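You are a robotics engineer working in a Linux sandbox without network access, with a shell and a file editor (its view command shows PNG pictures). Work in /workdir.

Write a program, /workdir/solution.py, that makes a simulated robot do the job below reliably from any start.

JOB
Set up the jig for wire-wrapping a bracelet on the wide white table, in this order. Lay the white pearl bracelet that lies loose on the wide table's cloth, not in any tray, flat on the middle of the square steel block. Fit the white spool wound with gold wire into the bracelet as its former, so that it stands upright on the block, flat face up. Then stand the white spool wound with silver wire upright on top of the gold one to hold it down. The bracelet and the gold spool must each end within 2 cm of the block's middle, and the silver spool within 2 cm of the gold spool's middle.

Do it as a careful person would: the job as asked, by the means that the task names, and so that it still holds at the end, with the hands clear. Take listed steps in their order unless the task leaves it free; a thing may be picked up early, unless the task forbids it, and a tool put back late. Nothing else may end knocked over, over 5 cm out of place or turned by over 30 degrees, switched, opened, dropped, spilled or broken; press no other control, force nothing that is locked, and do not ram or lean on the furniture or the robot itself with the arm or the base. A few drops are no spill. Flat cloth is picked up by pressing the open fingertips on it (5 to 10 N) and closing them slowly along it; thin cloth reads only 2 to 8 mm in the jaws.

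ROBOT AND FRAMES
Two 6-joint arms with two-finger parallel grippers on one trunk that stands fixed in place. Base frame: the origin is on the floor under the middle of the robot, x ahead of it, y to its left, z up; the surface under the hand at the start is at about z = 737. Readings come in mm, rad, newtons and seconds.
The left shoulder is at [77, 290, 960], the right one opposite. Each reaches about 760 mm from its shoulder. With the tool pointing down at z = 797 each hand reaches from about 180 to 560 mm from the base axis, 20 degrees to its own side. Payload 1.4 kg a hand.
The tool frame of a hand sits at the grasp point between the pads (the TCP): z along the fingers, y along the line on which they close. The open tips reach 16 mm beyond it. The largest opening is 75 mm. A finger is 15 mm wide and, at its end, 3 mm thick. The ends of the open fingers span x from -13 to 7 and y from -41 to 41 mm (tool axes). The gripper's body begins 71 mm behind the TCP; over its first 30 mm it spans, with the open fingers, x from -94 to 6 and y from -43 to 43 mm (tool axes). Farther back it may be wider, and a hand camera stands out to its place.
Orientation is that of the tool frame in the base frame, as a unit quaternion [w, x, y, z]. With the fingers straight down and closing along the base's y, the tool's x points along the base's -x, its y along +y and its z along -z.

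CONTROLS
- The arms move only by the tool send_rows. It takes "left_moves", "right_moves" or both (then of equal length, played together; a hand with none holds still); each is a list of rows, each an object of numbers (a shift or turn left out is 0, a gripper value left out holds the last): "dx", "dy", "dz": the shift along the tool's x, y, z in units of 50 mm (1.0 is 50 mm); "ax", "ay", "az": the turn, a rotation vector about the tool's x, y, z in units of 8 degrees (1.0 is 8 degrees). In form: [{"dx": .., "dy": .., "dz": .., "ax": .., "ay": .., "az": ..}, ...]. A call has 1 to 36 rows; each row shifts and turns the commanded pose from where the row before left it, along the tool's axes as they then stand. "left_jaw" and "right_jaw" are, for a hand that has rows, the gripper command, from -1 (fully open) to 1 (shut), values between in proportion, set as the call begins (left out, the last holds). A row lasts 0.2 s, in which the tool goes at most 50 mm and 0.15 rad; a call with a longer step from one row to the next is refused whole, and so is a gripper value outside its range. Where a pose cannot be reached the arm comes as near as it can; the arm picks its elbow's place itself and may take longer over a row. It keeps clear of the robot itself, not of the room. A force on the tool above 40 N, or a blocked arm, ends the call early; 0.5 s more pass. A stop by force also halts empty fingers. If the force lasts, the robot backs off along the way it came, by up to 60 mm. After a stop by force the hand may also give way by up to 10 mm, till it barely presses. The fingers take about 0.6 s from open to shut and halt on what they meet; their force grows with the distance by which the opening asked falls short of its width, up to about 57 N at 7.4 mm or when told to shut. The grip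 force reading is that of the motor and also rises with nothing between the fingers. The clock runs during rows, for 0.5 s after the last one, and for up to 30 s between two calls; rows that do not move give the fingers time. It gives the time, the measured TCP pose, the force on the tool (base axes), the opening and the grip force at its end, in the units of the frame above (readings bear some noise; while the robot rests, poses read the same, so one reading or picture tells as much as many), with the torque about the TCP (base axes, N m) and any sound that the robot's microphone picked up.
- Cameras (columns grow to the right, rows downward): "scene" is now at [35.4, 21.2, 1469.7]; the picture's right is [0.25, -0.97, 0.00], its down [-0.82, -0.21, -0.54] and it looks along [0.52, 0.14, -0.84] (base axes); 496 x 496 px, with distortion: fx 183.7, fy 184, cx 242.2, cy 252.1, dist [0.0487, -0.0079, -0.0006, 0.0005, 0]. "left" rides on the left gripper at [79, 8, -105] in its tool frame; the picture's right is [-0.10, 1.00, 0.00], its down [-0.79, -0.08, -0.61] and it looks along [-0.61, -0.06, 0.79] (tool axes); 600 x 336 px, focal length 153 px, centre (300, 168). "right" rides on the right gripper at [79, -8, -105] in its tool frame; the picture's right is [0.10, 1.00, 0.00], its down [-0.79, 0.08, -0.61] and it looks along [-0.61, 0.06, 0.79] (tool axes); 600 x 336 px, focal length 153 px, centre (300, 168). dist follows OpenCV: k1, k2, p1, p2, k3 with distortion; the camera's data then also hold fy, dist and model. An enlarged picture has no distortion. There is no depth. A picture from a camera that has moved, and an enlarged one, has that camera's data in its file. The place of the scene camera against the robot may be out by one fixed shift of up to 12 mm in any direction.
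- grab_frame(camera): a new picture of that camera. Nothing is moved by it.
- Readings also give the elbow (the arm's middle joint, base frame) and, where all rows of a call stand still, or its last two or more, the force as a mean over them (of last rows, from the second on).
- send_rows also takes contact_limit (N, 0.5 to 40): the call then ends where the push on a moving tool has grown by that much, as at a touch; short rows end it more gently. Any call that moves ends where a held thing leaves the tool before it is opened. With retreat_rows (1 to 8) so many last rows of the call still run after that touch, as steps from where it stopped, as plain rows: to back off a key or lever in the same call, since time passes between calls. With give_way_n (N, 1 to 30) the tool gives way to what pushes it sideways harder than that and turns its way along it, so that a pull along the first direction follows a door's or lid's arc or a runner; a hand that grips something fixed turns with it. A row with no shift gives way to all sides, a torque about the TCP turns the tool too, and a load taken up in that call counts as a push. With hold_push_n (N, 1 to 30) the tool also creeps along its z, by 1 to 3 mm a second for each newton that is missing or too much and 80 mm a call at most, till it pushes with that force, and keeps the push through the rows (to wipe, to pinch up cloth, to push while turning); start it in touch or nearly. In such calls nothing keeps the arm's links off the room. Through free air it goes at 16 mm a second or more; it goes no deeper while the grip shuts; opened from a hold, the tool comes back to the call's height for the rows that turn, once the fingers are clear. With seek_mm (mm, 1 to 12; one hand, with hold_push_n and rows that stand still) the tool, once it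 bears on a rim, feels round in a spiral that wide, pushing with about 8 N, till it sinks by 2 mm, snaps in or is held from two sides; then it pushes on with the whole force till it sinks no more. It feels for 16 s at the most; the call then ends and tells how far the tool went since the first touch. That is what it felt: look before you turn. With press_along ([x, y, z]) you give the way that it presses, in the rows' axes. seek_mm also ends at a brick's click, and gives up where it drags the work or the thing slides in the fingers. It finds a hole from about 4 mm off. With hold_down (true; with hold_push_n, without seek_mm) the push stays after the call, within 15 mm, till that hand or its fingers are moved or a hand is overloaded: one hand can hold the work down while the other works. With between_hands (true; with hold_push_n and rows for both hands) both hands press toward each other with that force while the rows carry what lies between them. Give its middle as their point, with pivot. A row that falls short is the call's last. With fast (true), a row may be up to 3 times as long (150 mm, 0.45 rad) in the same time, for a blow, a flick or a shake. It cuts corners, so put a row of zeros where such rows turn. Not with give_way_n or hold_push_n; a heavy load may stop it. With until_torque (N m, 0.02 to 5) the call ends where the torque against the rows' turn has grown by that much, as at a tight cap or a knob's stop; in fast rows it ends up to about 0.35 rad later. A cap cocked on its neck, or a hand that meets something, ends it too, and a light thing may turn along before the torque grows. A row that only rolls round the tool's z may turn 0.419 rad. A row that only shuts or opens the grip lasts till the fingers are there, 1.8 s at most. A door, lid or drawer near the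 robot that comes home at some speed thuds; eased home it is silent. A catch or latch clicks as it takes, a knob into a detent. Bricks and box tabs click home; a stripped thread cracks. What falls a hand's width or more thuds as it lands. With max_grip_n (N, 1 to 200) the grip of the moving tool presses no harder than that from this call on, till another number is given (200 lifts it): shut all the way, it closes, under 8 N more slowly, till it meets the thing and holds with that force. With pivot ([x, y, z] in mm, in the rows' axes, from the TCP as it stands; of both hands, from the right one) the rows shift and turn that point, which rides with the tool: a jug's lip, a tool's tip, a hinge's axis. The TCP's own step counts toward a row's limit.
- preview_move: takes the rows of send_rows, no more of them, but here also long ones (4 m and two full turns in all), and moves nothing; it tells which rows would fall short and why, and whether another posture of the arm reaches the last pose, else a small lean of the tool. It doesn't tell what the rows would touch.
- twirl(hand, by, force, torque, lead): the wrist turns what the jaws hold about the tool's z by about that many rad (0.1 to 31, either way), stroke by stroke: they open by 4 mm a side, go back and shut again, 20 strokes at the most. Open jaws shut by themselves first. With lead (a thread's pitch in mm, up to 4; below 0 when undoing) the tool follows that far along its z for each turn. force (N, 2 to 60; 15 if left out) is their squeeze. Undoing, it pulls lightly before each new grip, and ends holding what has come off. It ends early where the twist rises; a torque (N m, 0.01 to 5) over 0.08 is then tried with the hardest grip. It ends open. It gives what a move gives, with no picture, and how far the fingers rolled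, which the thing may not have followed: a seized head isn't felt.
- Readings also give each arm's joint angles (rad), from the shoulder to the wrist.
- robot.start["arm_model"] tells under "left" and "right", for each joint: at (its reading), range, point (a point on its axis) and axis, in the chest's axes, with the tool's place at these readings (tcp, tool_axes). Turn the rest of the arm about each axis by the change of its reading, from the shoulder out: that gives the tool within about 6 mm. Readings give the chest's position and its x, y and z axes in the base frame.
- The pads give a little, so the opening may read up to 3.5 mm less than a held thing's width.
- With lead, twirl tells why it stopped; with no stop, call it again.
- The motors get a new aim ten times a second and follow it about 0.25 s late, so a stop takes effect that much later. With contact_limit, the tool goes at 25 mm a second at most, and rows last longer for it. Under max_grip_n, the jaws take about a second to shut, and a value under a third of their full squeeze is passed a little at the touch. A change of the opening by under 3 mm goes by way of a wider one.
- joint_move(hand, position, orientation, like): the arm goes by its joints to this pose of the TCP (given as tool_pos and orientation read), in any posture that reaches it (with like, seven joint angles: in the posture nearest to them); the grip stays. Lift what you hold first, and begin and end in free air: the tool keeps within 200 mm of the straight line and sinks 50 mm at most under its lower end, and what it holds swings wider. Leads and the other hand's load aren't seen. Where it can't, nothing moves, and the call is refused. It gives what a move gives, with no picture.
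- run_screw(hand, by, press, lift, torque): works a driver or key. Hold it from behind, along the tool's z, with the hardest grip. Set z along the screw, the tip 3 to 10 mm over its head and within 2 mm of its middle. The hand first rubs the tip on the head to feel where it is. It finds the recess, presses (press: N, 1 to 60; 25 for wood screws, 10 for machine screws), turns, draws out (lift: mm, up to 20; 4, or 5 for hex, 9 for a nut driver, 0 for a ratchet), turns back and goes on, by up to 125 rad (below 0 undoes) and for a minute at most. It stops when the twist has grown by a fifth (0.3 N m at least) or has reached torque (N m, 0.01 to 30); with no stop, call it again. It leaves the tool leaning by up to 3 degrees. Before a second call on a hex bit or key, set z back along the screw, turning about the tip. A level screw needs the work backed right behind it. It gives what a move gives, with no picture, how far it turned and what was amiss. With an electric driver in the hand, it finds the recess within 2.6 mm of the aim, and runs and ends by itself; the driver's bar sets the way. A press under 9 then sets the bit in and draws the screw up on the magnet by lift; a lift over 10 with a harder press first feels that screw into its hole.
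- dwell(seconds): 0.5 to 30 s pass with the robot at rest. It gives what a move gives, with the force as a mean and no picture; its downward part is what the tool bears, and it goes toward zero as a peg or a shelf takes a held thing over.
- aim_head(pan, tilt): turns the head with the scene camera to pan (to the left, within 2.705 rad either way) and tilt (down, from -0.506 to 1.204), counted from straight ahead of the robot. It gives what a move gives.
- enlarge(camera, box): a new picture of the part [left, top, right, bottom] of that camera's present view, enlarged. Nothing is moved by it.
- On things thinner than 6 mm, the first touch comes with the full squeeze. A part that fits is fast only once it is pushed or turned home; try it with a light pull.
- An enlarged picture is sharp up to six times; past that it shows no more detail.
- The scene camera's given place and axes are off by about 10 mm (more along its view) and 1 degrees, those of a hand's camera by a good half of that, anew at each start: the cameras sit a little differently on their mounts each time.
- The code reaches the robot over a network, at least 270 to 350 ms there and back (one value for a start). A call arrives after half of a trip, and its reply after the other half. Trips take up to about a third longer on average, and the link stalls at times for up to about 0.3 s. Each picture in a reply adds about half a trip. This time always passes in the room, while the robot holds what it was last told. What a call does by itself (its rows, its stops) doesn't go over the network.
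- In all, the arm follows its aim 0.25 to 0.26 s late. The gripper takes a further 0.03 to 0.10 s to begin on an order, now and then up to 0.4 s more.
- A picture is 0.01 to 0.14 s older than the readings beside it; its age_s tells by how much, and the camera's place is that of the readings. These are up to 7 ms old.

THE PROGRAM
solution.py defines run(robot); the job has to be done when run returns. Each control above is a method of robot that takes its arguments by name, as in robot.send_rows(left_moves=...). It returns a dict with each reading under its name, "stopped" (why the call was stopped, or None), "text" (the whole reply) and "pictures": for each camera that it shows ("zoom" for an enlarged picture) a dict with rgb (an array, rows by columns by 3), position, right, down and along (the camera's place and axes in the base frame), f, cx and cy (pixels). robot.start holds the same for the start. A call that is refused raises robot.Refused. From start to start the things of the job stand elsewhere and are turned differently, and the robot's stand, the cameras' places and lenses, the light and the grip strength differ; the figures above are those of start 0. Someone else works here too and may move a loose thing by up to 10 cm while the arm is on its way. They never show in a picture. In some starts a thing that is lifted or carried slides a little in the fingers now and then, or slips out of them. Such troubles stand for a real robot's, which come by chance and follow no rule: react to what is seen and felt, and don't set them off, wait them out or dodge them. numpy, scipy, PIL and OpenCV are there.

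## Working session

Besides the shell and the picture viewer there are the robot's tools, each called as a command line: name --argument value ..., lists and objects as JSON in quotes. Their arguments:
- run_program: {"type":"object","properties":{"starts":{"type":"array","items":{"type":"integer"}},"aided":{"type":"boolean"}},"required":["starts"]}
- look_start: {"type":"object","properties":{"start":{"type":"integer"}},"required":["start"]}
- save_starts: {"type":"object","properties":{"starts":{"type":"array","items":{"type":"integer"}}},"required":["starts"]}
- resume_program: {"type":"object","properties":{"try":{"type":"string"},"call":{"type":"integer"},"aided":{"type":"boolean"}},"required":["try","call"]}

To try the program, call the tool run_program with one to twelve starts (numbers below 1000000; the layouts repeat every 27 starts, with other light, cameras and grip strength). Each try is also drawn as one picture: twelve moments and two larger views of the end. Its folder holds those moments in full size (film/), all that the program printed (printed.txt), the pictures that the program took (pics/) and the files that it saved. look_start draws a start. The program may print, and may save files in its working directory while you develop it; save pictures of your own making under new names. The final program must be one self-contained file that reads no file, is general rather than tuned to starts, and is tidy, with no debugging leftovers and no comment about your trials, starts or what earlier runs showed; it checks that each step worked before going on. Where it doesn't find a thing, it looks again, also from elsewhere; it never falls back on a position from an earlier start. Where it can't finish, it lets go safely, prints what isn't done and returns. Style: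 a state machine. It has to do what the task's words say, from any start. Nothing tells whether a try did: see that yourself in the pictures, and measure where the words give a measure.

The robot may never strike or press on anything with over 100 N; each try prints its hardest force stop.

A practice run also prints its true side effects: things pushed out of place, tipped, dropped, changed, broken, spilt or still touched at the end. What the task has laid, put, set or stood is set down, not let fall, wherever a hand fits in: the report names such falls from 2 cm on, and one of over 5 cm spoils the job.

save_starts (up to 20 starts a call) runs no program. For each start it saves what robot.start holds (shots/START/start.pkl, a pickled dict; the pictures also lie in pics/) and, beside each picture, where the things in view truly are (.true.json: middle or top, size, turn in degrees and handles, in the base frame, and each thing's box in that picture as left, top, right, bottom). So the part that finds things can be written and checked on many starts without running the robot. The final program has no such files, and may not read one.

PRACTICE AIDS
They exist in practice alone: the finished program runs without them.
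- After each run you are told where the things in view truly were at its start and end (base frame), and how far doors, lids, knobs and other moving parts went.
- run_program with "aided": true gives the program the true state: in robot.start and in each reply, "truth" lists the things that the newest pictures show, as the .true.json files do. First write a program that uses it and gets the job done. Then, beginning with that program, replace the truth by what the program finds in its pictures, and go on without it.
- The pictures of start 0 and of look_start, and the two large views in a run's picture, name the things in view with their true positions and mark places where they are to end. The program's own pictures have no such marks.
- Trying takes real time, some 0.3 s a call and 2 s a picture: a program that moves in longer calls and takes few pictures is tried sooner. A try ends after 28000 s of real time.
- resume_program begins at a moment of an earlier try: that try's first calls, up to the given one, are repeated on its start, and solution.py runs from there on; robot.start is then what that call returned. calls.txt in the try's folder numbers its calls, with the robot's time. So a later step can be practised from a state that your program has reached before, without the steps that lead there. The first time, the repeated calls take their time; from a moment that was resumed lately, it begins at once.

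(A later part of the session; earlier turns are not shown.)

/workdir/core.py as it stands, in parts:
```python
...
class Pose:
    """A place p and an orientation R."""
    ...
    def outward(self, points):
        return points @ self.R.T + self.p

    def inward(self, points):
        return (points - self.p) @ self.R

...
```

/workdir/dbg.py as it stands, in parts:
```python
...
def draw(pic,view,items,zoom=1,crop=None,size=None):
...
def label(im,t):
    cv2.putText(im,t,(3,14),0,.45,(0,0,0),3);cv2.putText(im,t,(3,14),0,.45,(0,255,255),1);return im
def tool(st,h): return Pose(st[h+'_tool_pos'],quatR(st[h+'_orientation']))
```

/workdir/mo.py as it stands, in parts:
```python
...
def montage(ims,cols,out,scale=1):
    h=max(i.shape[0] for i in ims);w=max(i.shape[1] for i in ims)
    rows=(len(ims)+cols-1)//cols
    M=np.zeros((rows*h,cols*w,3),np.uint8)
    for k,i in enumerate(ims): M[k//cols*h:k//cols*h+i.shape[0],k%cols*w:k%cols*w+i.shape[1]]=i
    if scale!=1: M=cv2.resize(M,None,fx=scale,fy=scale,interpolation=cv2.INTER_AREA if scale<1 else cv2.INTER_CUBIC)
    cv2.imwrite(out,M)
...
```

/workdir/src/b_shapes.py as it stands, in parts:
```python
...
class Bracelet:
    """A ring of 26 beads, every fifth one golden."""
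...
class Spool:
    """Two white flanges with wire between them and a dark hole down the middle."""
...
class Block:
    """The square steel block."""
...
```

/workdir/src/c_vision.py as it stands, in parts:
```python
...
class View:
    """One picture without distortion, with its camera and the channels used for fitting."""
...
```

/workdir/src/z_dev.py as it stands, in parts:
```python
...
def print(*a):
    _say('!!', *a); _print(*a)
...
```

```bash
cd /workdir && cat src/e_job.py; cat runs/007_start3/trace.txt
```

```text
# ---------------------------------------------------------------- the job

WORK_MIDDLE = np.array([490.0, 0.0, TABLE_Z])
WORK_EXTENT = (270.0, 330.0)
HAND_DEPTHS = (0.88, 0.94, 1.0, 1.06, 1.12)
MOST_SETBACKS = 14

# How a kind of thing is held: the point of the pads that is used (tool frame), the height on the
# thing and the possible distances from its middle at which that point goes, the opening to come
# down with, the openings that mean it is held, and the squeeze.
Grip = namedtuple("Grip", "pad height sides opening held force")
BRACELET_GRIP = Grip(np.array([2.0, 0.0, 12.5]), 4.0, (-33.0, 33.0), 30.0, (3.0, 12.0), 20)
SPOOL_GRIP = Grip(np.array([-1.0, 0.0, 6.5]), 25.0, (0.0,), FULL_OPENING, (44.0, 60.0), 20)

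Stance = namedtuple("Stance", "hand tilt side")


class Thing:
    def __init__(self, name, shape, grip=None, seat=None, seat_level=0.0):
        self.name, self.shape, self.grip = name, shape, grip
        self.seat = seat              # the thing that it is to be centred on
        self.seat_level = seat_level  # height of its underside over the table once it is there
        self.level = 0.0              # that height at present
        self.seen = None              # its pose by the scene camera
        self.placed = False


class Job:
    """The state machine. Each state is a method that returns the next state."""

    def __init__(self, robot):
        self.robot = robot
        self.hands = [Hand(robot, "left"), Hand(robot, "right")]
        self.block = Thing("steel block", Block())
        self.bracelet = Thing("bracelet", Bracelet(), BRACELET_GRIP, self.block, Block.height)
        self.gold = Thing("gold spool", Spool(True), SPOOL_GRIP, self.bracelet, Block.height)
        self.silver = Thing("silver spool", Spool(False), SPOOL_GRIP, self.gold,
                            Block.height + Spool.height)
        self.steps = [self.bracelet, self.gold, self.silver]
        self.things = [self.block] + self.steps
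        self.scene_errors = []   # where hands found things, less where the scene camera put them
        self.setbacks = 0
        self.thing = None        # the thing being moved
        self.stance = None       # how it is taken
        self.spot = None         # a free place on the table, if it goes there instead of its seat
        self.target = None       # pose of what the hand is steering to, in its readings' frame
        self.in_hand = None      # pose of the held thing in the tool frame

    def run(self):
        state = self.survey
        while state:
            try:
                state = state()
            except (Setback, self.robot.Refused) as setback:
                print(f"{state.__name__}: {setback}")
                self.setbacks += 1
                state = self.recover if self.setbacks < MOST_SETBACKS else None

    @property
    def hand(self):
        return self.stance.hand

    # ---- where things are

    def scene_error(self):
        return np.median(self.scene_errors, axis=0) if self.scene_errors else np.zeros(3)

    def where(self, thing):
        return flat(thing.seen.p + self.scene_error()) + UP * (TABLE_Z + thing.level)

    def note_sighting(self, thing, pose):
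        """Takes a hand's finding over; unless the thing has moved, it tells the scene camera's error."""
        if length(flat(pose.p - self.where(thing))) < (20 if len(self.scene_errors) > 1 else 45):
            self.scene_errors.append(flat(pose.p - thing.seen.p))
        thing.seen = Pose(pose.p - self.scene_error(), pose.R)

    def scene_view(self, point, radius):
        box = box_round(self.scene_picture, camera_pose(self.scene_picture), point, radius)
        return View(self.robot.enlarge(camera="scene", box=box)["pictures"]["zoom"])

    def scene_find(self, view, thing, around, extent, level):
        return find(view, thing.shape, flat(around) + UP * (TABLE_Z + level), extent,
                    spread=(15, 15, 1), lean=0.01, count=6)

    # ---- planning

    def grip_pose(self, stance, grip, place, swing=0.0):
        """The tool's pose for holding a thing whose underside is centred on a place."""
        R = tool_axes(stance.hand.heading(place) + swing, stance.tilt, stance.hand.up)
        return Pose(place + grip.height * stance.hand.up + stance.side * R[:, 1] - R @ grip.pad, R)

    def least_tilt(self, hand, grip, side, places):
        for tilt in np.radians(np.arange(10, 54)):
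            stance = Stance(hand, tilt, side)
            if all(hand.span(self.grip_pose(stance, grip, place)) < EASY_SPAN for place in places):
                break
        return stance

    def best_stance(self, thing, source, goal, hands):
        places = [source + UP * 15, goal + UP * 25]
        stances = [self.least_tilt(hand, thing.grip, side, places)
                   for hand in hands for side in thing.grip.sides]
        return min(stances, key=lambda stance: stance.tilt + 1e-4 * length(source - stance.hand.shoulder))

    def goal(self):
        if self.spot is not None:
            return self.spot
        return flat(self.where(self.thing.seat)) + UP * (TABLE_Z + self.thing.seat_level)

    def free_spot(self):
        places = np.array([self.where(thing) for thing in self.things])
        grid = [np.array([x, y, TABLE_Z]) for x in np.arange(places[:, 0].min(), 560, 10.0)
                for y in np.arange(-150, 151, 10.0)]

        def merit(spot):
            room = min(length(flat(spot - self.where(other))) - other.shape.radius
                       for other in self.things if other is not self.thing)
            return min(room, 85) - 0.15 * max(length(spot - hand.shoulder) for hand in self.hands)
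        return max(grid, key=merit)

    # ---- states

    def survey(self):
        for hand in self.hands:
            hand.go_home()
        self.robot.aim_head(pan=0.0, tilt=1.0)
        self.scene_picture = self.robot.grab_frame(camera="scene")["pictures"]["scene"]
        view = self.scene_view(WORK_MIDDLE, 330.0)
        for thing in self.things:
            if thing.placed:
                thing.seen = Pose(self.block.seen.p, thing.seen.R)
                continue
            fits = self.scene_find(view, thing, WORK_MIDDLE, WORK_EXTENT, 0.0)
            if not fits:
                raise Setback(f"the {thing.name} is not in sight")
            thing.seen, thing.level = fits[0].pose, 0.0
        return self.choose

    def choose(self):
        self.thing = thing = next((step for step in self.steps if not step.placed), None)
        if thing is None:
            return None
        self.spot = None
        source = self.where(thing)
        self.stance = self.best_stance(thing, source, self.goal(), self.hands)
        if self.stance.tilt > np.radians(40):
            spot = self.free_spot()
            first = self.best_stance(thing, source, spot, self.hands)
            second = self.best_stance(thing, spot, self.goal(), self.hands)
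            if max(first.tilt, second.tilt) < self.stance.tilt - np.radians(4):
                self.spot, self.stance = spot, first
        return self.approach

    def approach(self):
        hand, thing = self.hand, self.thing
        place = self.where(thing)
        over = self.grip_pose(self.stance, thing.grip, place).shifted(UP * 90)
        hand.move(hand.drawn_in(over), step=40.0, **{hand.side + "_jaw": -1.0})
        if not hand.calibrated:
            hand.calibrate()
        self.target = self.search(thing, place)
        self.note_sighting(thing, self.target)
        self.stance = self.best_stance(thing, self.target.p, self.goal(), [hand])
        return self.descend

    def search(self, thing, place):
        hand = self.hand
        for extent in (45.0, 140.0):
            view = hand.look(place + UP * thing.shape.face / 2, extent + thing.shape.radius / 2)
            if self.in_hand:
                view.blank_thing(self.thing.shape, hand.pose @ self.in_hand)
            fits = find(view, thing.shape, place, extent, hand.up, HAND_DEPTHS)
            if fits:
                return fits[0].pose
        raise Setback(f"the {hand.side} hand does not see the {thing.name}")

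    def track(self, view, thing, pose, covers=()):
        found = fit(view, thing.shape, Pose(pose.p, turn(tipping(pose.axis, self.hand.up)) @ pose.R),
                    6.0, 0.03, covers)
        if not is_clear(view, thing.shape, found):
            fits = find(view, thing.shape, pose.p, 25.0, self.hand.up, (0.95, 1.0, 1.05))
            if not fits:
                raise Setback(f"the {thing.name} is no longer where it was seen")
            found = fits[0]
        self.hand.note_upright(found.pose)
        return found.pose

    def descend(self):
        hand, thing, grip = self.hand, self.thing, self.thing.grip
        pose = self.grip_pose(self.stance, grip, self.target.p)
        hand.move(hand.drawn_in(pose.shifted(UP * 70)), hand.drawn_in(pose.shifted(UP * 35), FULL_SPAN - 5),
                  **{hand.side + "_jaw": 1 - 2 * grip.opening / FULL_OPENING})
        for height in (18.0, 8.0, 0.0):
            view = hand.look(self.target.p + UP * thing.shape.height / 2, 48.0)
            self.target = self.track(view, thing, self.target)
            pose = self.grip_pose(self.stance, grip, self.target.p)
            if height > 10:
                hand.move(hand.command.turned(turn_vector(pose.R @ hand.pose.R.T), hand.pose.p))
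            hand.steer(grip.pad, pose.outward(grip.pad) + height * hand.up, 2.0, tries=4)
        return self.grasp

    def grasp(self):
        hand, thing, grip = self.hand, self.thing, self.thing.grip
        if thing is self.bracelet:
            hand.move(hand.command.shifted(-4 * UP))
        view = hand.look(self.target.p + UP * thing.shape.height / 2, 45.0)
        self.target = self.track(view, thing, self.target)
        hand.set_opening(0.0, grip.force)
        if not grip.held[0] < hand.opening < grip.held[1]:
            raise Setback(f"the fingers missed the {thing.name}")
        self.in_hand = hand.pose.inverse() @ self.target
        self.see_held(hand.look(self.target.p + UP * thing.shape.height / 2, 45.0))
        return self.carry

    def held_pose(self):
        return self.hand.pose @ self.in_hand

    def see_held(self, view, covers=()):
        found = fit(view, self.thing.shape, self.held_pose(), 4.0, 0.08, covers)
        if not is_clear(view, self.thing.shape, found):
            raise Setback(f"the {self.thing.name} is not seen in the hand")
        self.in_hand = self.hand.pose.inverse() @ found.pose

    def holding_pose(self, place):
        """The tool's pose that holds the thing upright with its underside centred on a place."""
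        hand, held = self.hand, self.held_pose()
        pose = hand.pose.turned(tipping(held.axis, hand.up), held.p)
        heading = np.arctan2(-pose.R[0, 1], pose.R[1, 1])
        return pose.turned(hand.up * (hand.heading(place) - heading), held.p).shifted(place - held.p)

    def carry(self):
        hand, thing = self.hand, self.thing
        table = self.target.p[2] - thing.level
        tallest = max(other.level + other.shape.height for other in self.things if other is not thing)
        height = table + tallest + 22
        lifted = hand.command.shifted(UP * (height + 8 - self.held_pose().p[2]))
        hand.move(hand.drawn_in(lifted, FULL_SPAN - 3), step=12.0)
        self.see_held(hand.look(self.held_pose().p, 50.0))
        goal = flat(self.goal()) + UP * (table + (thing.seat_level if self.spot is None else 0))
        over = flat(goal) + UP * max(height, goal[2] + 35)
        hand.move(hand.drawn_in(self.holding_pose(over), FULL_SPAN - 5), step=20.0)
        self.see_held(hand.look(self.held_pose().p, 50.0))
        if self.spot is not None:
            self.target = Pose(goal)
            return self.set_down
        seat = thing.seat
        self.target = self.search(seat, flat(goal) + UP * (table + seat.level))
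        self.note_sighting(seat, self.target)
        return self.align

    def seat_point(self):
        return self.target.p + self.hand.up * (self.thing.seat_level - self.thing.seat.level)

    def see_both(self):
        """Renews the poses of the held thing and its seat from one picture."""
        thing, seat = self.thing, self.thing.seat
        middle = (self.held_pose().p + self.target.p) / 2 + UP * thing.shape.height / 3
        gap = length(self.held_pose().p - self.target.p)
        view = self.hand.look(middle, seat.shape.radius + gap / 2 + 3)
        self.see_held(view, [(seat.shape, self.target)] if seat is self.bracelet else [])
        view.blank_thing(thing.shape, self.held_pose())
        self.target = self.track(view, seat, self.target)

    def offset(self):
        """From the seat to the held thing's underside: sideways as a vector, and the height."""
        offset = self.held_pose().p - self.seat_point()
        height = offset @ self.hand.up
        return offset - height * self.hand.up, height

    def align(self):
        hand, thing = self.hand, self.thing
        tight = thing is self.gold
        over = self.seat_point() + 25 * hand.up
        hand.move(hand.command.shifted(flat(over - self.held_pose().p)), step=15.0)
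        for height in (22.0, 15.0, 11.0, 9.0, 9.0, 9.0, 9.0, 9.0) if tight else (20.0, 10.0, 6.0):
            self.see_both()
            aside, above = self.offset()
            if tight and above < 10.5 and length(aside) < 0.7:
                break
            lean = tipping(self.held_pose().axis, hand.up)
            if length(lean) > 0.025 and height > 12:
                hand.move(hand.command.turned(lean, self.held_pose().p))
            hand.steer(self.in_hand.p, self.seat_point() + height * hand.up,
                       0.5 if tight and height < 12 else 1.5)
        return self.lower

    def lower(self):
        hand = self.hand
        self.see_both()
        for _ in range(3):
            aside, above = self.offset()
            hand.move(hand.command.shifted(-(above + 2) * hand.up), step=3.0)
            self.see_both()
            aside, above = self.offset()
            if above < 1.5:
                break
        return self.release

    def set_down(self):
        hand = self.hand
        hand.steer(self.in_hand.p, self.target.p + 12 * UP, 3.0, tries=2)
        for _ in range(8):
            before = hand.pose.p[2]
            hand.move(hand.command.shifted(-4 * UP), step=3.0)
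            if before - hand.pose.p[2] < 1.0:
                break
        return self.release

    def release(self):
        hand, thing = self.hand, self.thing
        pose = self.held_pose()
        hand.set_opening(thing.grip.opening)
        self.in_hand = None
        hand.look(pose.p + UP * thing.shape.height / 2, 45.0)
        hand.rise(hand.pose.p[2] + 45)
        view = hand.look(pose.p, 60.0)
        thing.seen = Pose(pose.p - self.scene_error(), pose.R)
        if self.spot is None:
            thing.placed, thing.level = True, thing.seat_level
        return self.survey

    def recover(self):
        return None


def run(robot):
    Job(robot).run()
== survey 
   1 mv l t2.3 p [329.2 401.1 999.4] d [ 29.  256.8  13. ] lag [-0.9  0.9 -0.6] F [-3.2, -1.6, -2.3] w 75.0 0.1 span 418  
   2 mv r t5.0 p [ 328.3 -403.9 1001.8] d [ -44.9 -278.9   73.9] lag [-1.8 -4.1  1.8] F [-2.4, 1.6, -1.9] w 74.9 0.1 span 418  
choose bracelet left 32 -33.0 spot None [array([592.6,  11.5]), array([ 459.2, -113.7]), array([465.7, 130.3]), array([417.5,  11.3])] [0. 0. 0.]
== approach bracelet
   6 mv l t12.3 p [ 427.7 -133.   852.9] d [  98.5 -534.1 -146.5] lag [-4.3  0.   2.2] F [-5.2, 5.7, 0.1] w 75.0 0.0 span 476  
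  search bracelet [ 458.5 -124.1  748.9] off [ -0.6 -10.4   3.9] 8 Br0.40/1.0 Br0.40/1.0 Br0.40/1.0 Br0.40/1.0 mount [ 0.2  2.8 10.1]
== descend bracelet
   9 mv l t15.2 p [ 432.8 -145.7  809.8] d [  4.8 -12.  -43.6] lag [ 1.8 -2.8 10.3] F [0.1, -0.5, 2.3] w 29.5 0.0 span 469  
  track bracelet [ 455.4 -125.   749.7] d [-3.1 -0.9  0.8] lean [ 0.7 -1.4] 10 Br0.41/1.0
   11 mv l t17.0 p [ 431.7 -143.4  803.3] d [-1.1  2.9 -7.1] lag [ 0.6 -0.7  3.8] F [-3.6, 4.9, 1.2] w 29.5 0.0 span 471  
   12 mv l t19.0 p [ 429.8 -144.4  788.7] d [ -1.9  -1.  -14.6] lag [ 3.  -1.1  9.6] F [1.4, -0.4, 1.1] w 29.5 0.0 span 467  
   13 mv l t20.5 p [ 426.1 -144.6  781.4] d [-3.7 -0.2 -7.3] lag [ 1.7 -1.8  8.1] F [0.9, -1.2, 1.3] w 29.5 0.0 span 464  
  track bracelet [ 455.4 -126.5  749. ] d [-0.  -1.5 -0.7] lean [ 1.6 -1.5] 14 Br0.33/1.0
   15 mv l t22.7 p [ 426.3 -143.1  770.5] d [  0.1   2.3 -11.4] lag [ 0.7 -0.3  7.3] F [-1.4, 1.3, 0.6] w 29.5 0.1 span 464  
   16 mv l t23.9 p [ 427.3 -144.8  767.4] d [ 1.  -1.7 -3.1] lag [0.5 0.4 4.2] F [-4.4, 5.6, 0.8] w 29.5 0.2 span 467  
   17 mv l t25.2 p [ 428.  -146.5  771.1] d [ 0.7 -1.7  3.7] lag [ 1.1 -0.5  3.5] F [-3.7, 5.0, 1.1] w 29.5 0.1 span 468  
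  track bracelet [ 455.4 -126.5  748.9] d [ 0.   0.  -0.1] lean [ 0.9 -1.7] 18 Br0.31/0.9
   19 mv l t27.2 p [ 430.2 -147.3  769.4] d [ 2.3 -0.2 -2.4] lag [ 3.7 -3.1 10. ] F [0.4, 0.1, 1.6] w 29.5 0.1 span 466  
   20 mv l t28.6 p [ 428.1 -146.8  766.6] d [-2.1  0.5 -2.8] lag [ 4.3 -4.6 13.1] F [2.9, -2.0, 4.8] w 29.5 0.0 span 462  
   21 mv l t29.9 p [ 428.2 -146.7  766.4] d [ 0.1  0.1 -0.2] lag [ 5.  -6.1 16. ] F [2.9, -4.4, 6.0] w 29.5 0.0 span 461  
== grasp bracelet
   22 mv l t31.1 p [ 428.4 -146.5  766.1] d [ 0.2  0.2 -0.3] lag [ 5.2 -5.9 19.7] F [1.3, -1.9, 6.0] w 29.5 0.1 span 460  
  track bracelet [ 454.  -125.4  748.8] d [-1.4  1.1 -0.1] lean [ 1.2 -1.7] 23 Br0.34/0.9
   24 mv l t34.9 p [ 432.4 -147.1  766.3] d [ 3.8 -0.1 -0.3] lag [ 9.2 -6.5 19.9] F [1.1, -1.1, 4.9] w 8.1 33.5 span 460  
  held [ 6.2 31.8 18.3] lean [ 0.4 -0.1] 25 Br0.31/0.9
== carry bracelet
   26 mv l t37.5 p [ 421.2 -134.4  787.3] d [-11.2  13.4  20.6] lag [ -2.    6.2 -15. ] F [-0.1, 0.7, -1.9] w 7.7 32.0 span 465  
  held [ 7.2 32.4 19.1] lean [3.9 4. ] 27 Br0.24/0.9
   28 mv l t41.7 p [567.8 -27.8 823.9] d [146.4 107.4  36.2] lag [0. 0. 0.] F [1.3, 0.2, 0.4] w 0.0 0.1 span 480 stopped in row 11 (left hand): the held thing left the tool; the commanded pose is now the measured one 
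!! carry: the left arm stopped: stopped in row 11 (left hand): the held thing left the tool; the commanded pose is now the measured one
== recover bracelet
```

```bash
cd /workdir && cat dbg.py mo.py; ls runs/007_start3 runs/007_start3/pics runs/007_start3/film; cat runs/007_start3/calls.txt
```

```text
import pickle,cv2,numpy as np,time
from core import *
from mo import montage
from lib0 import quatR
np.set_printoptions(precision=1,suppress=True,linewidth=170)
def draw(pic,view,items,zoom=1,crop=None,size=None):
    im=pic['rgb'][...,::-1].copy()
    im[view.blind>0,0]=np.minimum(255,im[view.blind>0,0].astype(int)+50)
    o=np.zeros(2)
    if crop is not None:
        c=view.project(crop[0]);h=int(crop[1]*view.scale(crop[0]));o=np.round(c-h)
        im=cv2.warpAffine(im,np.array([[1,0,-o[0]],[0,1,-o[1]]],float),(2*h,2*h));zoom=size/(2*h)
    im=cv2.resize(im,None,fx=zoom,fy=zoom,interpolation=cv2.INTER_CUBIC)
    for shape,pose in items:
        ol=shape.outline(pose.inward(view.camera.p),False)
        for (u,v),ch in zip((view.project(pose.outward(ol.points))-o+.5)*zoom-.5,ol.channel):
            cv2.circle(im,(int(u*8),int(v*8)),8,(255,0,0) if ch else (0,0,255),-1,cv2.LINE_AA,3)
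    return im
def label(im,t):
    cv2.putText(im,t,(3,14),0,.45,(0,0,0),3);cv2.putText(im,t,(3,14),0,.45,(0,255,255),1);return im
def tool(st,h): return Pose(st[h+'_tool_pos'],quatR(st[h+'_orientation']))
import sys,cv2,numpy as np
def montage(ims,cols,out,scale=1):
    h=max(i.shape[0] for i in ims);w=max(i.shape[1] for i in ims)
    rows=(len(ims)+cols-1)//cols
    M=np.zeros((rows*h,cols*w,3),np.uint8)
    for k,i in enumerate(ims): M[k//cols*h:k//cols*h+i.shape[0],k%cols*w:k%cols*w+i.shape[1]]=i
    if scale!=1: M=cv2.resize(M,None,fx=scale,fy=scale,interpolation=cv2.INTER_AREA if scale<1 else cv2.INTER_CUBIC)
    cv2.imwrite(out,M)
if __name__=='__main__':
    montage([cv2.imread(f) for f in sys.argv[3:]],int(sys.argv[1]),'v/m.png',float(sys.argv[2]))
runs/007_start3:
calls.txt
film
film.png
log.pkl
pics
printed.txt
solution.py
trace.txt

runs/007_start3/film:
00_0s.png
01_6s.png
02_6s.png
03_7s.png
04_12s.png
05_19s.png
06_19s.png
07_25s.png
08_31s.png
09_38s.png
10_38s.png
11_42s.png

runs/007_start3/pics:
000_left.json
000_left.png
000_right.json
000_right.png
000_scene.json
000_scene.png
005_scene.json
005_scene.png
006_zoom.json
006_zoom.png
009_zoom.json
009_zoom.png
010_zoom.json
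010_zoom.png
012_zoom.json
012_zoom.png
017_zoom.json
017_zoom.png
022_zoom.json
022_zoom.png
028_zoom.json
028_zoom.png
030_zoom.json
030_zoom.png
033_zoom.json
033_zoom.png
1 2.3 s send_rows
2 5.0 s send_rows
3 6.4 s aim_head
4 6.7 s grab_frame
5 7.2 s enlarge
6 12.3 s send_rows
7 12.6 s enlarge
8 13.2 s enlarge
9 15.2 s send_rows
10 15.5 s enlarge
11 17.0 s send_rows
12 19.0 s send_rows
13 20.5 s send_rows
14 20.8 s enlarge
15 22.7 s send_rows
16 23.9 s send_rows
17 25.2 s send_rows
18 25.5 s enlarge
19 27.2 s send_rows
20 28.6 s send_rows
21 29.9 s send_rows
22 31.1 s send_rows
23 31.4 s enlarge
24 34.9 s send_rows
25 35.3 s enlarge
26 37.5 s send_rows
27 37.9 s enlarge
28 41.7 s send_rows
```

```bash
cd /workdir && cat > show.py <<'EOF'
# usage: show.py RUN cols scale n1 n2 ...   (call numbers of enlarge; 'all' for all)
import sys
from dbg import *
def load(run):
    L=pickle.load(open(run+'/log.pkl','rb'))
    return L
def pic_of(e):
    p=dict(list(e['r']['pictures'].values())[0]); p['rgb']=cv2.imdecode(p['rgb'],1); return p
SH=dict(Bracelet=lambda g:Bracelet(),Spool=lambda g:Spool(g),Block=lambda g:Block())
def image(e,overlay=True,last=2):
    p=pic_of(e)
    if e['call']!='enlarge': return label(p['rgb'][...,::-1].copy(),str(e['n']))
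    v=View(p)
    if 'cam' in e: v.camera=Pose(*e['cam'])
    best={}
    for f in e['fits']:
        if f[0] in SH and ((f[0],f[1]) not in best or f[4]>=best[f[0],f[1]][4]): best[f[0],f[1]]=f
    items=[(SH[f[0]](f[1]),Pose(f[2],f[3])) for f in best.values()] if overlay else []
    return label(draw(p,v,items),f"{e['n']} "+' '.join(f'{f[0][:2]}{f[4]:.2f}' for f in best.values()))
if __name__=='__main__':
    import glob
    run=glob.glob('runs/'+sys.argv[1])[0]; L=load(run)
    ov=True; a=sys.argv[4:]
    if a[0]=='raw': ov=False;a=a[1:]
    ns=[e['n'] for e in L if e['call']=='enlarge'] if a[0]=='all' else [int(x) for x in a]
    montage([image(e,ov) for e in L if e['n'] in ns],int(sys.argv[2]),'v/m.png',float(sys.argv[3]))
EOF
python3 show.py '007*' 2 1 raw 18 23 25 27
```

```text
(no output)
```

View /workdir/v/m.png

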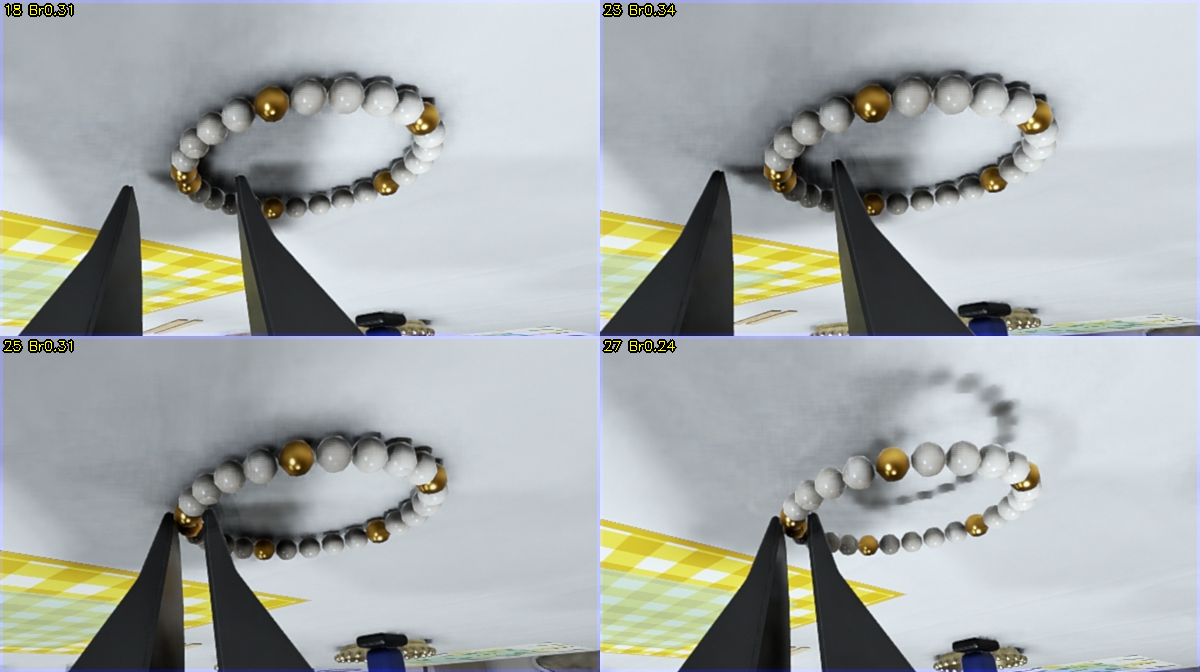

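View /workdir/runs/007_start3/film.png

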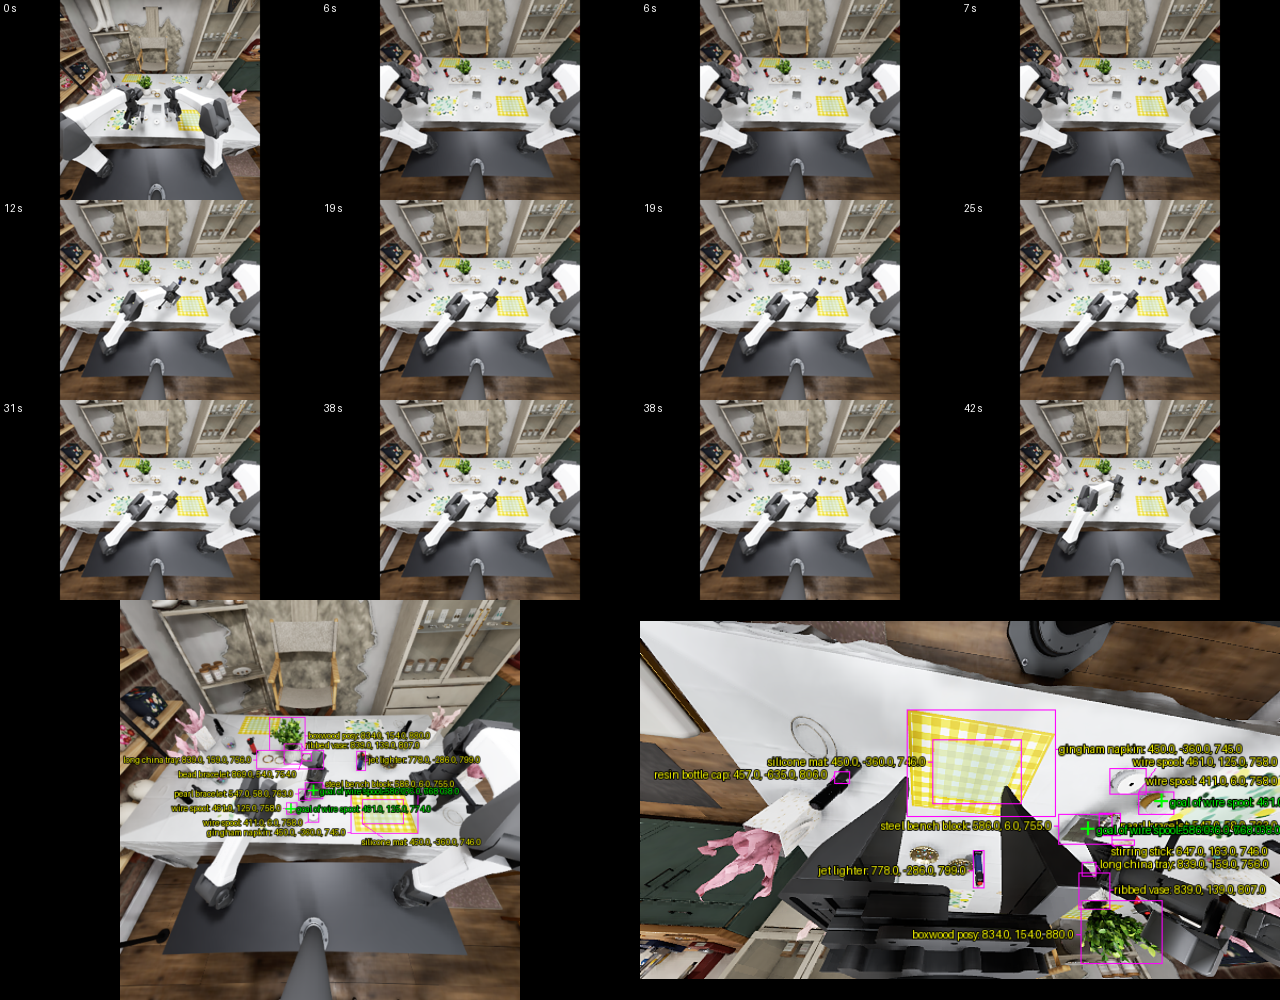

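```bash
cd /workdir && cat > t1.py <<'EOF'
from show import *
L=load('runs/007_start3')
import json
st=json.load(open('runs/007_start3/pics/000_left.json'));print(st.keys())
last=None
for e in L:
    if e['call']=='send_rows': last=tool(e['r'],'left')
    if e['n'] in (23,25,27):
        f=e['fits'][-1]; P=Pose(f[2],f[3])
        b=last.inward(P.outward(Bracelet.beads))
        k=np.argsort(np.abs(b[:,1]))[:5]
        print(e['n'],'tool',last.p,'tilt',np.degrees(np.arccos(-last.R[2,2])),'roll',np.degrees(last.R[2,1]));print(np.c_[k,b[k]][np.argsort(b[k,0])])
ims=[]
for n in (23,25,27):
    e=[e for e in L if e['n']==n][0]
    im=image(e,False); ims.append(cv2.resize(im[100:260,100:300],None,fx=2.5,fy=2.5,interpolation=cv2.INTER_CUBIC))
montage(ims,3,'v/m.png')
EOF
python3 t1.py
```

```text
dict_keys(['position', 'right', 'down', 'along', 'f', 'cx', 'cy', 'age_s'])
23 tool [ 428.4 -146.5  766.1] tilt 33.69139426048536 roll 0.8561244565687267
[[ 1.  -5.1  2.9 20.6]
 [ 0.   1.3  0.4 16.5]
 [25.   7.9 -0.2 12.2]
 [24.  14.4  1.2  7.8]
 [23.  20.5  4.4  3.7]]
25 tool [ 432.4 -147.1  766.3] tilt 34.85814271242731 roll 1.4045565842423267
[[  2.  -10.3   2.9  24.9]
 [  1.   -4.3  -0.3  20.7]
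 [  0.    2.1  -1.7  16.3]
 [ 25.    8.7  -1.2  11.8]
 [ 24.   14.9   1.2   7.4]]
27 tool [ 421.2 -134.4  787.3] tilt 31.04407997819255 roll 1.2345457029540403
[[  2.  -10.9   4.7  27. ]
 [  1.   -5.2   1.1  22.8]
 [  0.    1.1  -0.7  18.3]
 [ 25.    7.5  -0.7  13.5]
 [ 24.   13.7   1.3   9. ]]
```

View /workdir/v/m.png

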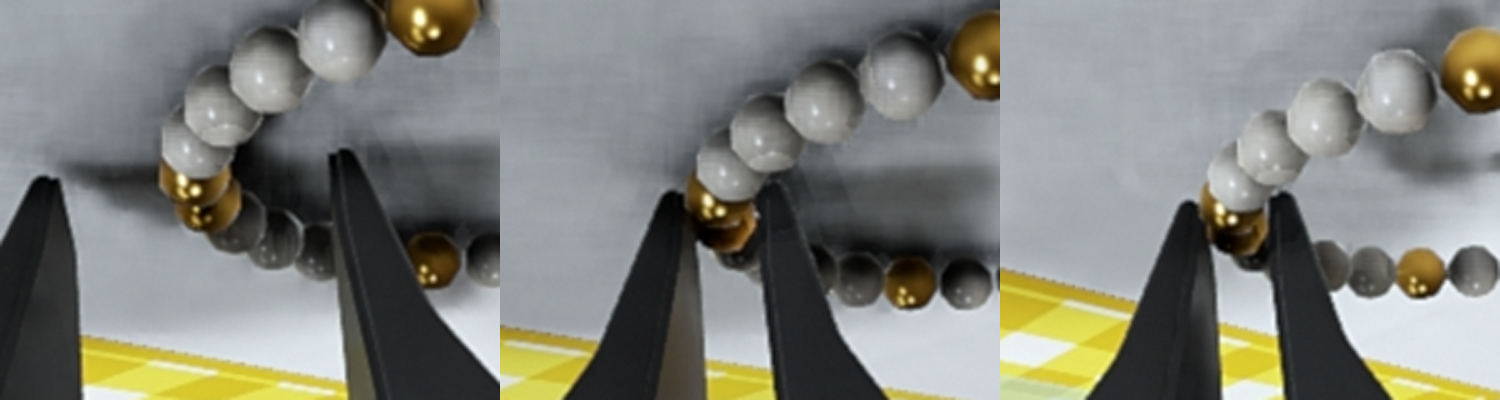

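```bash
cd /workdir && python3 -c "
import pickle
s=pickle.load(open('shots/3/start.pkl','rb'))
for h in ('left','right'):
  m=s['arm_model'][h]
  for k,v in m.items(): print(h,k,v)
"; ls; ls runs; python3 -c "
import json;d=json.load(open('/workdir/shots/3/pics/000_scene.true.json'));print(json.dumps(d)[:1500])"
```

```text
left at [0.49759, 0.19705, 0.0, 1.58336, 1.36048, 1.56294, 0.49585]
left range [[-2.58309, 3.01942], [-1.53589, 2.05949], [0.0, 0.0], [0.03491, 3.05433], [-1.53589, 1.53589], [0.03491, 3.10669], [-2.05949, 2.05949]]
left point [[60.0, 300.0, -40.9], [77.6, 290.4, 0.0], [77.6, 290.4, 0.0], [123.0, 265.8, 258.9], [344.5, 145.4, 266.6], [379.3, 126.6, 192.6], [344.5, 145.2, 157.3]]
left axis [[0.0, 0.0, -1.0], [0.4773, 0.8787, 0.0], [0.0, 0.0, 0.0], [0.4773, 0.8787, 0.0], [0.4773, 0.8787, 0.0], [0.8787, -0.4773, 0.0005], [0.0033, 0.0071, 1.0]]
left slides [False, False, False, False, False, False, False]
left tcp [300.0, 144.3, 26.4]
left tool_axes [[-1.0, 0.0017, 0.0033], [0.0016, 1.0, -0.0071], [-0.0033, -0.0071, -1.0]]
right at [0.45309, 0.49829, 0.0, 1.40639, 1.2336, 1.56399, 0.44977]
right range [[-2.58309, 3.01942], [-1.53589, 2.05949], [0.0, 0.0], [0.03491, 3.05433], [-1.53589, 1.53589], [0.03491, 3.10669], [-2.05949, 2.05949]]
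right point [[60.0, -300.0, -40.9], [78.0, -291.2, 0.0], [78.0, -291.2, 0.0], [191.4, -236.0, 231.9], [417.2, -126.1, 208.3], [453.0, -108.7, 134.4], [417.5, -125.7, 99.0]]
right axis [[0.0, 0.0, 1.0], [-0.4377, 0.8991, 0.0], [0.0, 0.0, 0.0], [-0.4377, 0.8991, 0.0], [-0.4377, 0.8991, 0.0], [-0.8991, -0.4377, -0.0032], [-0.0001, 0.0075, -1.0]]
right slides [False, False, False, False, False, False, False]
right tcp [373.4, -124.9, -32.0]
right tool_axes [[-1.0, -0.0032, 0.0001], [-0.0032, 1.0, 0.0075], [-0.0001, 0.0075, -1.0]]
build.sh
core.py
dbg.py
dims.pkl
fing.py
fing2.py
kin0.py
kin1.py
lib0.py
mo.py
mont.py
pics
runs
shots
show.py
solution.py
src
start0
t1.py
t_dims.py
t_hand.py
t_mount.py
t_scene.py
t_tilt.py
tab.py
v
view1.py
view2.py
003_start1
004_start1
005_start2
006_start0
006_start17
006_start33
006_start4
006_start40
006_start8
007_start3
{"time_s": 0.0, "things": [{"name": "pearl bracelet", "centre": [452.0, -118.0, 749.0], "size": [74.0, 74.0, 8.0], "yaw": -126.0, "tilt": 0, "foot_top_z": [745.0, 753.0], "box": [260, 287, 277, 303]}, {"name": "steel bench block", "centre": [586.0, 6.0, 755.0], "size": [100.0, 100.0, 20.0], "yaw": 176.0, "tilt": 0, "foot_top_z": [745.0, 765.0], "box": [228, 259, 251, 279]}, {"name": "wire spool", "centre": [461.0, 125.0, 758.0], "size": [56.0, 56.0, 26.0], "yaw": 70.0, "tilt": 0, "foot_top_z": [745.0, 771.0], "box": [207, 285, 219, 299]}, {"name": "wire spool", "centre": [411.0, 6.0, 758.0], "size": [56.0, 56.0, 26.0], "yaw": -142.0, "tilt": 0, "foot_top_z": [745.0, 771.0], "box": [233, 296, 247, 310]}, {"name": "silicone mat", "centre": [450.0, -360.0, 746.0], "size": [150.0, 190.0, 2.0], "yaw": -1.0, "tilt": 0, "foot_top_z": [745.0, 747.0], "box": [300, 280, 347, 313]}, {"name": "gingham napkin", "centre": [450.0, -360.0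, 745.0], "corners": [[576.0, -213.0, 745.0], [331.0, -207.0, 745.0], [324.0, -507.0, 745.0], [569.0, -513.0, 745.0]], "top_z": 745.0, "own_corners": [[324.0, -507.0, 745.0], [569.0, -513.0, 745.0], [576.0, -213.0, 745.0], [331.0, -207.0, 745.0]], "lies_open": 1.0, "box": [291, 272, 353, 325]}, {"name": "silicone mat", "centre": [460.0, 361.0, 746.0], "size": [150.0, 190.0, 2.0], "yaw": 7.0, "tilt": 0, "foot_top_z": [745.0, 747.0], "box": [130, 279, 180, 314]}, {"name": "lemon napkin", "centre": [460.0, 361.0, 745.0], "corners": [[586.0, 508.0, 745.0], [341.
```

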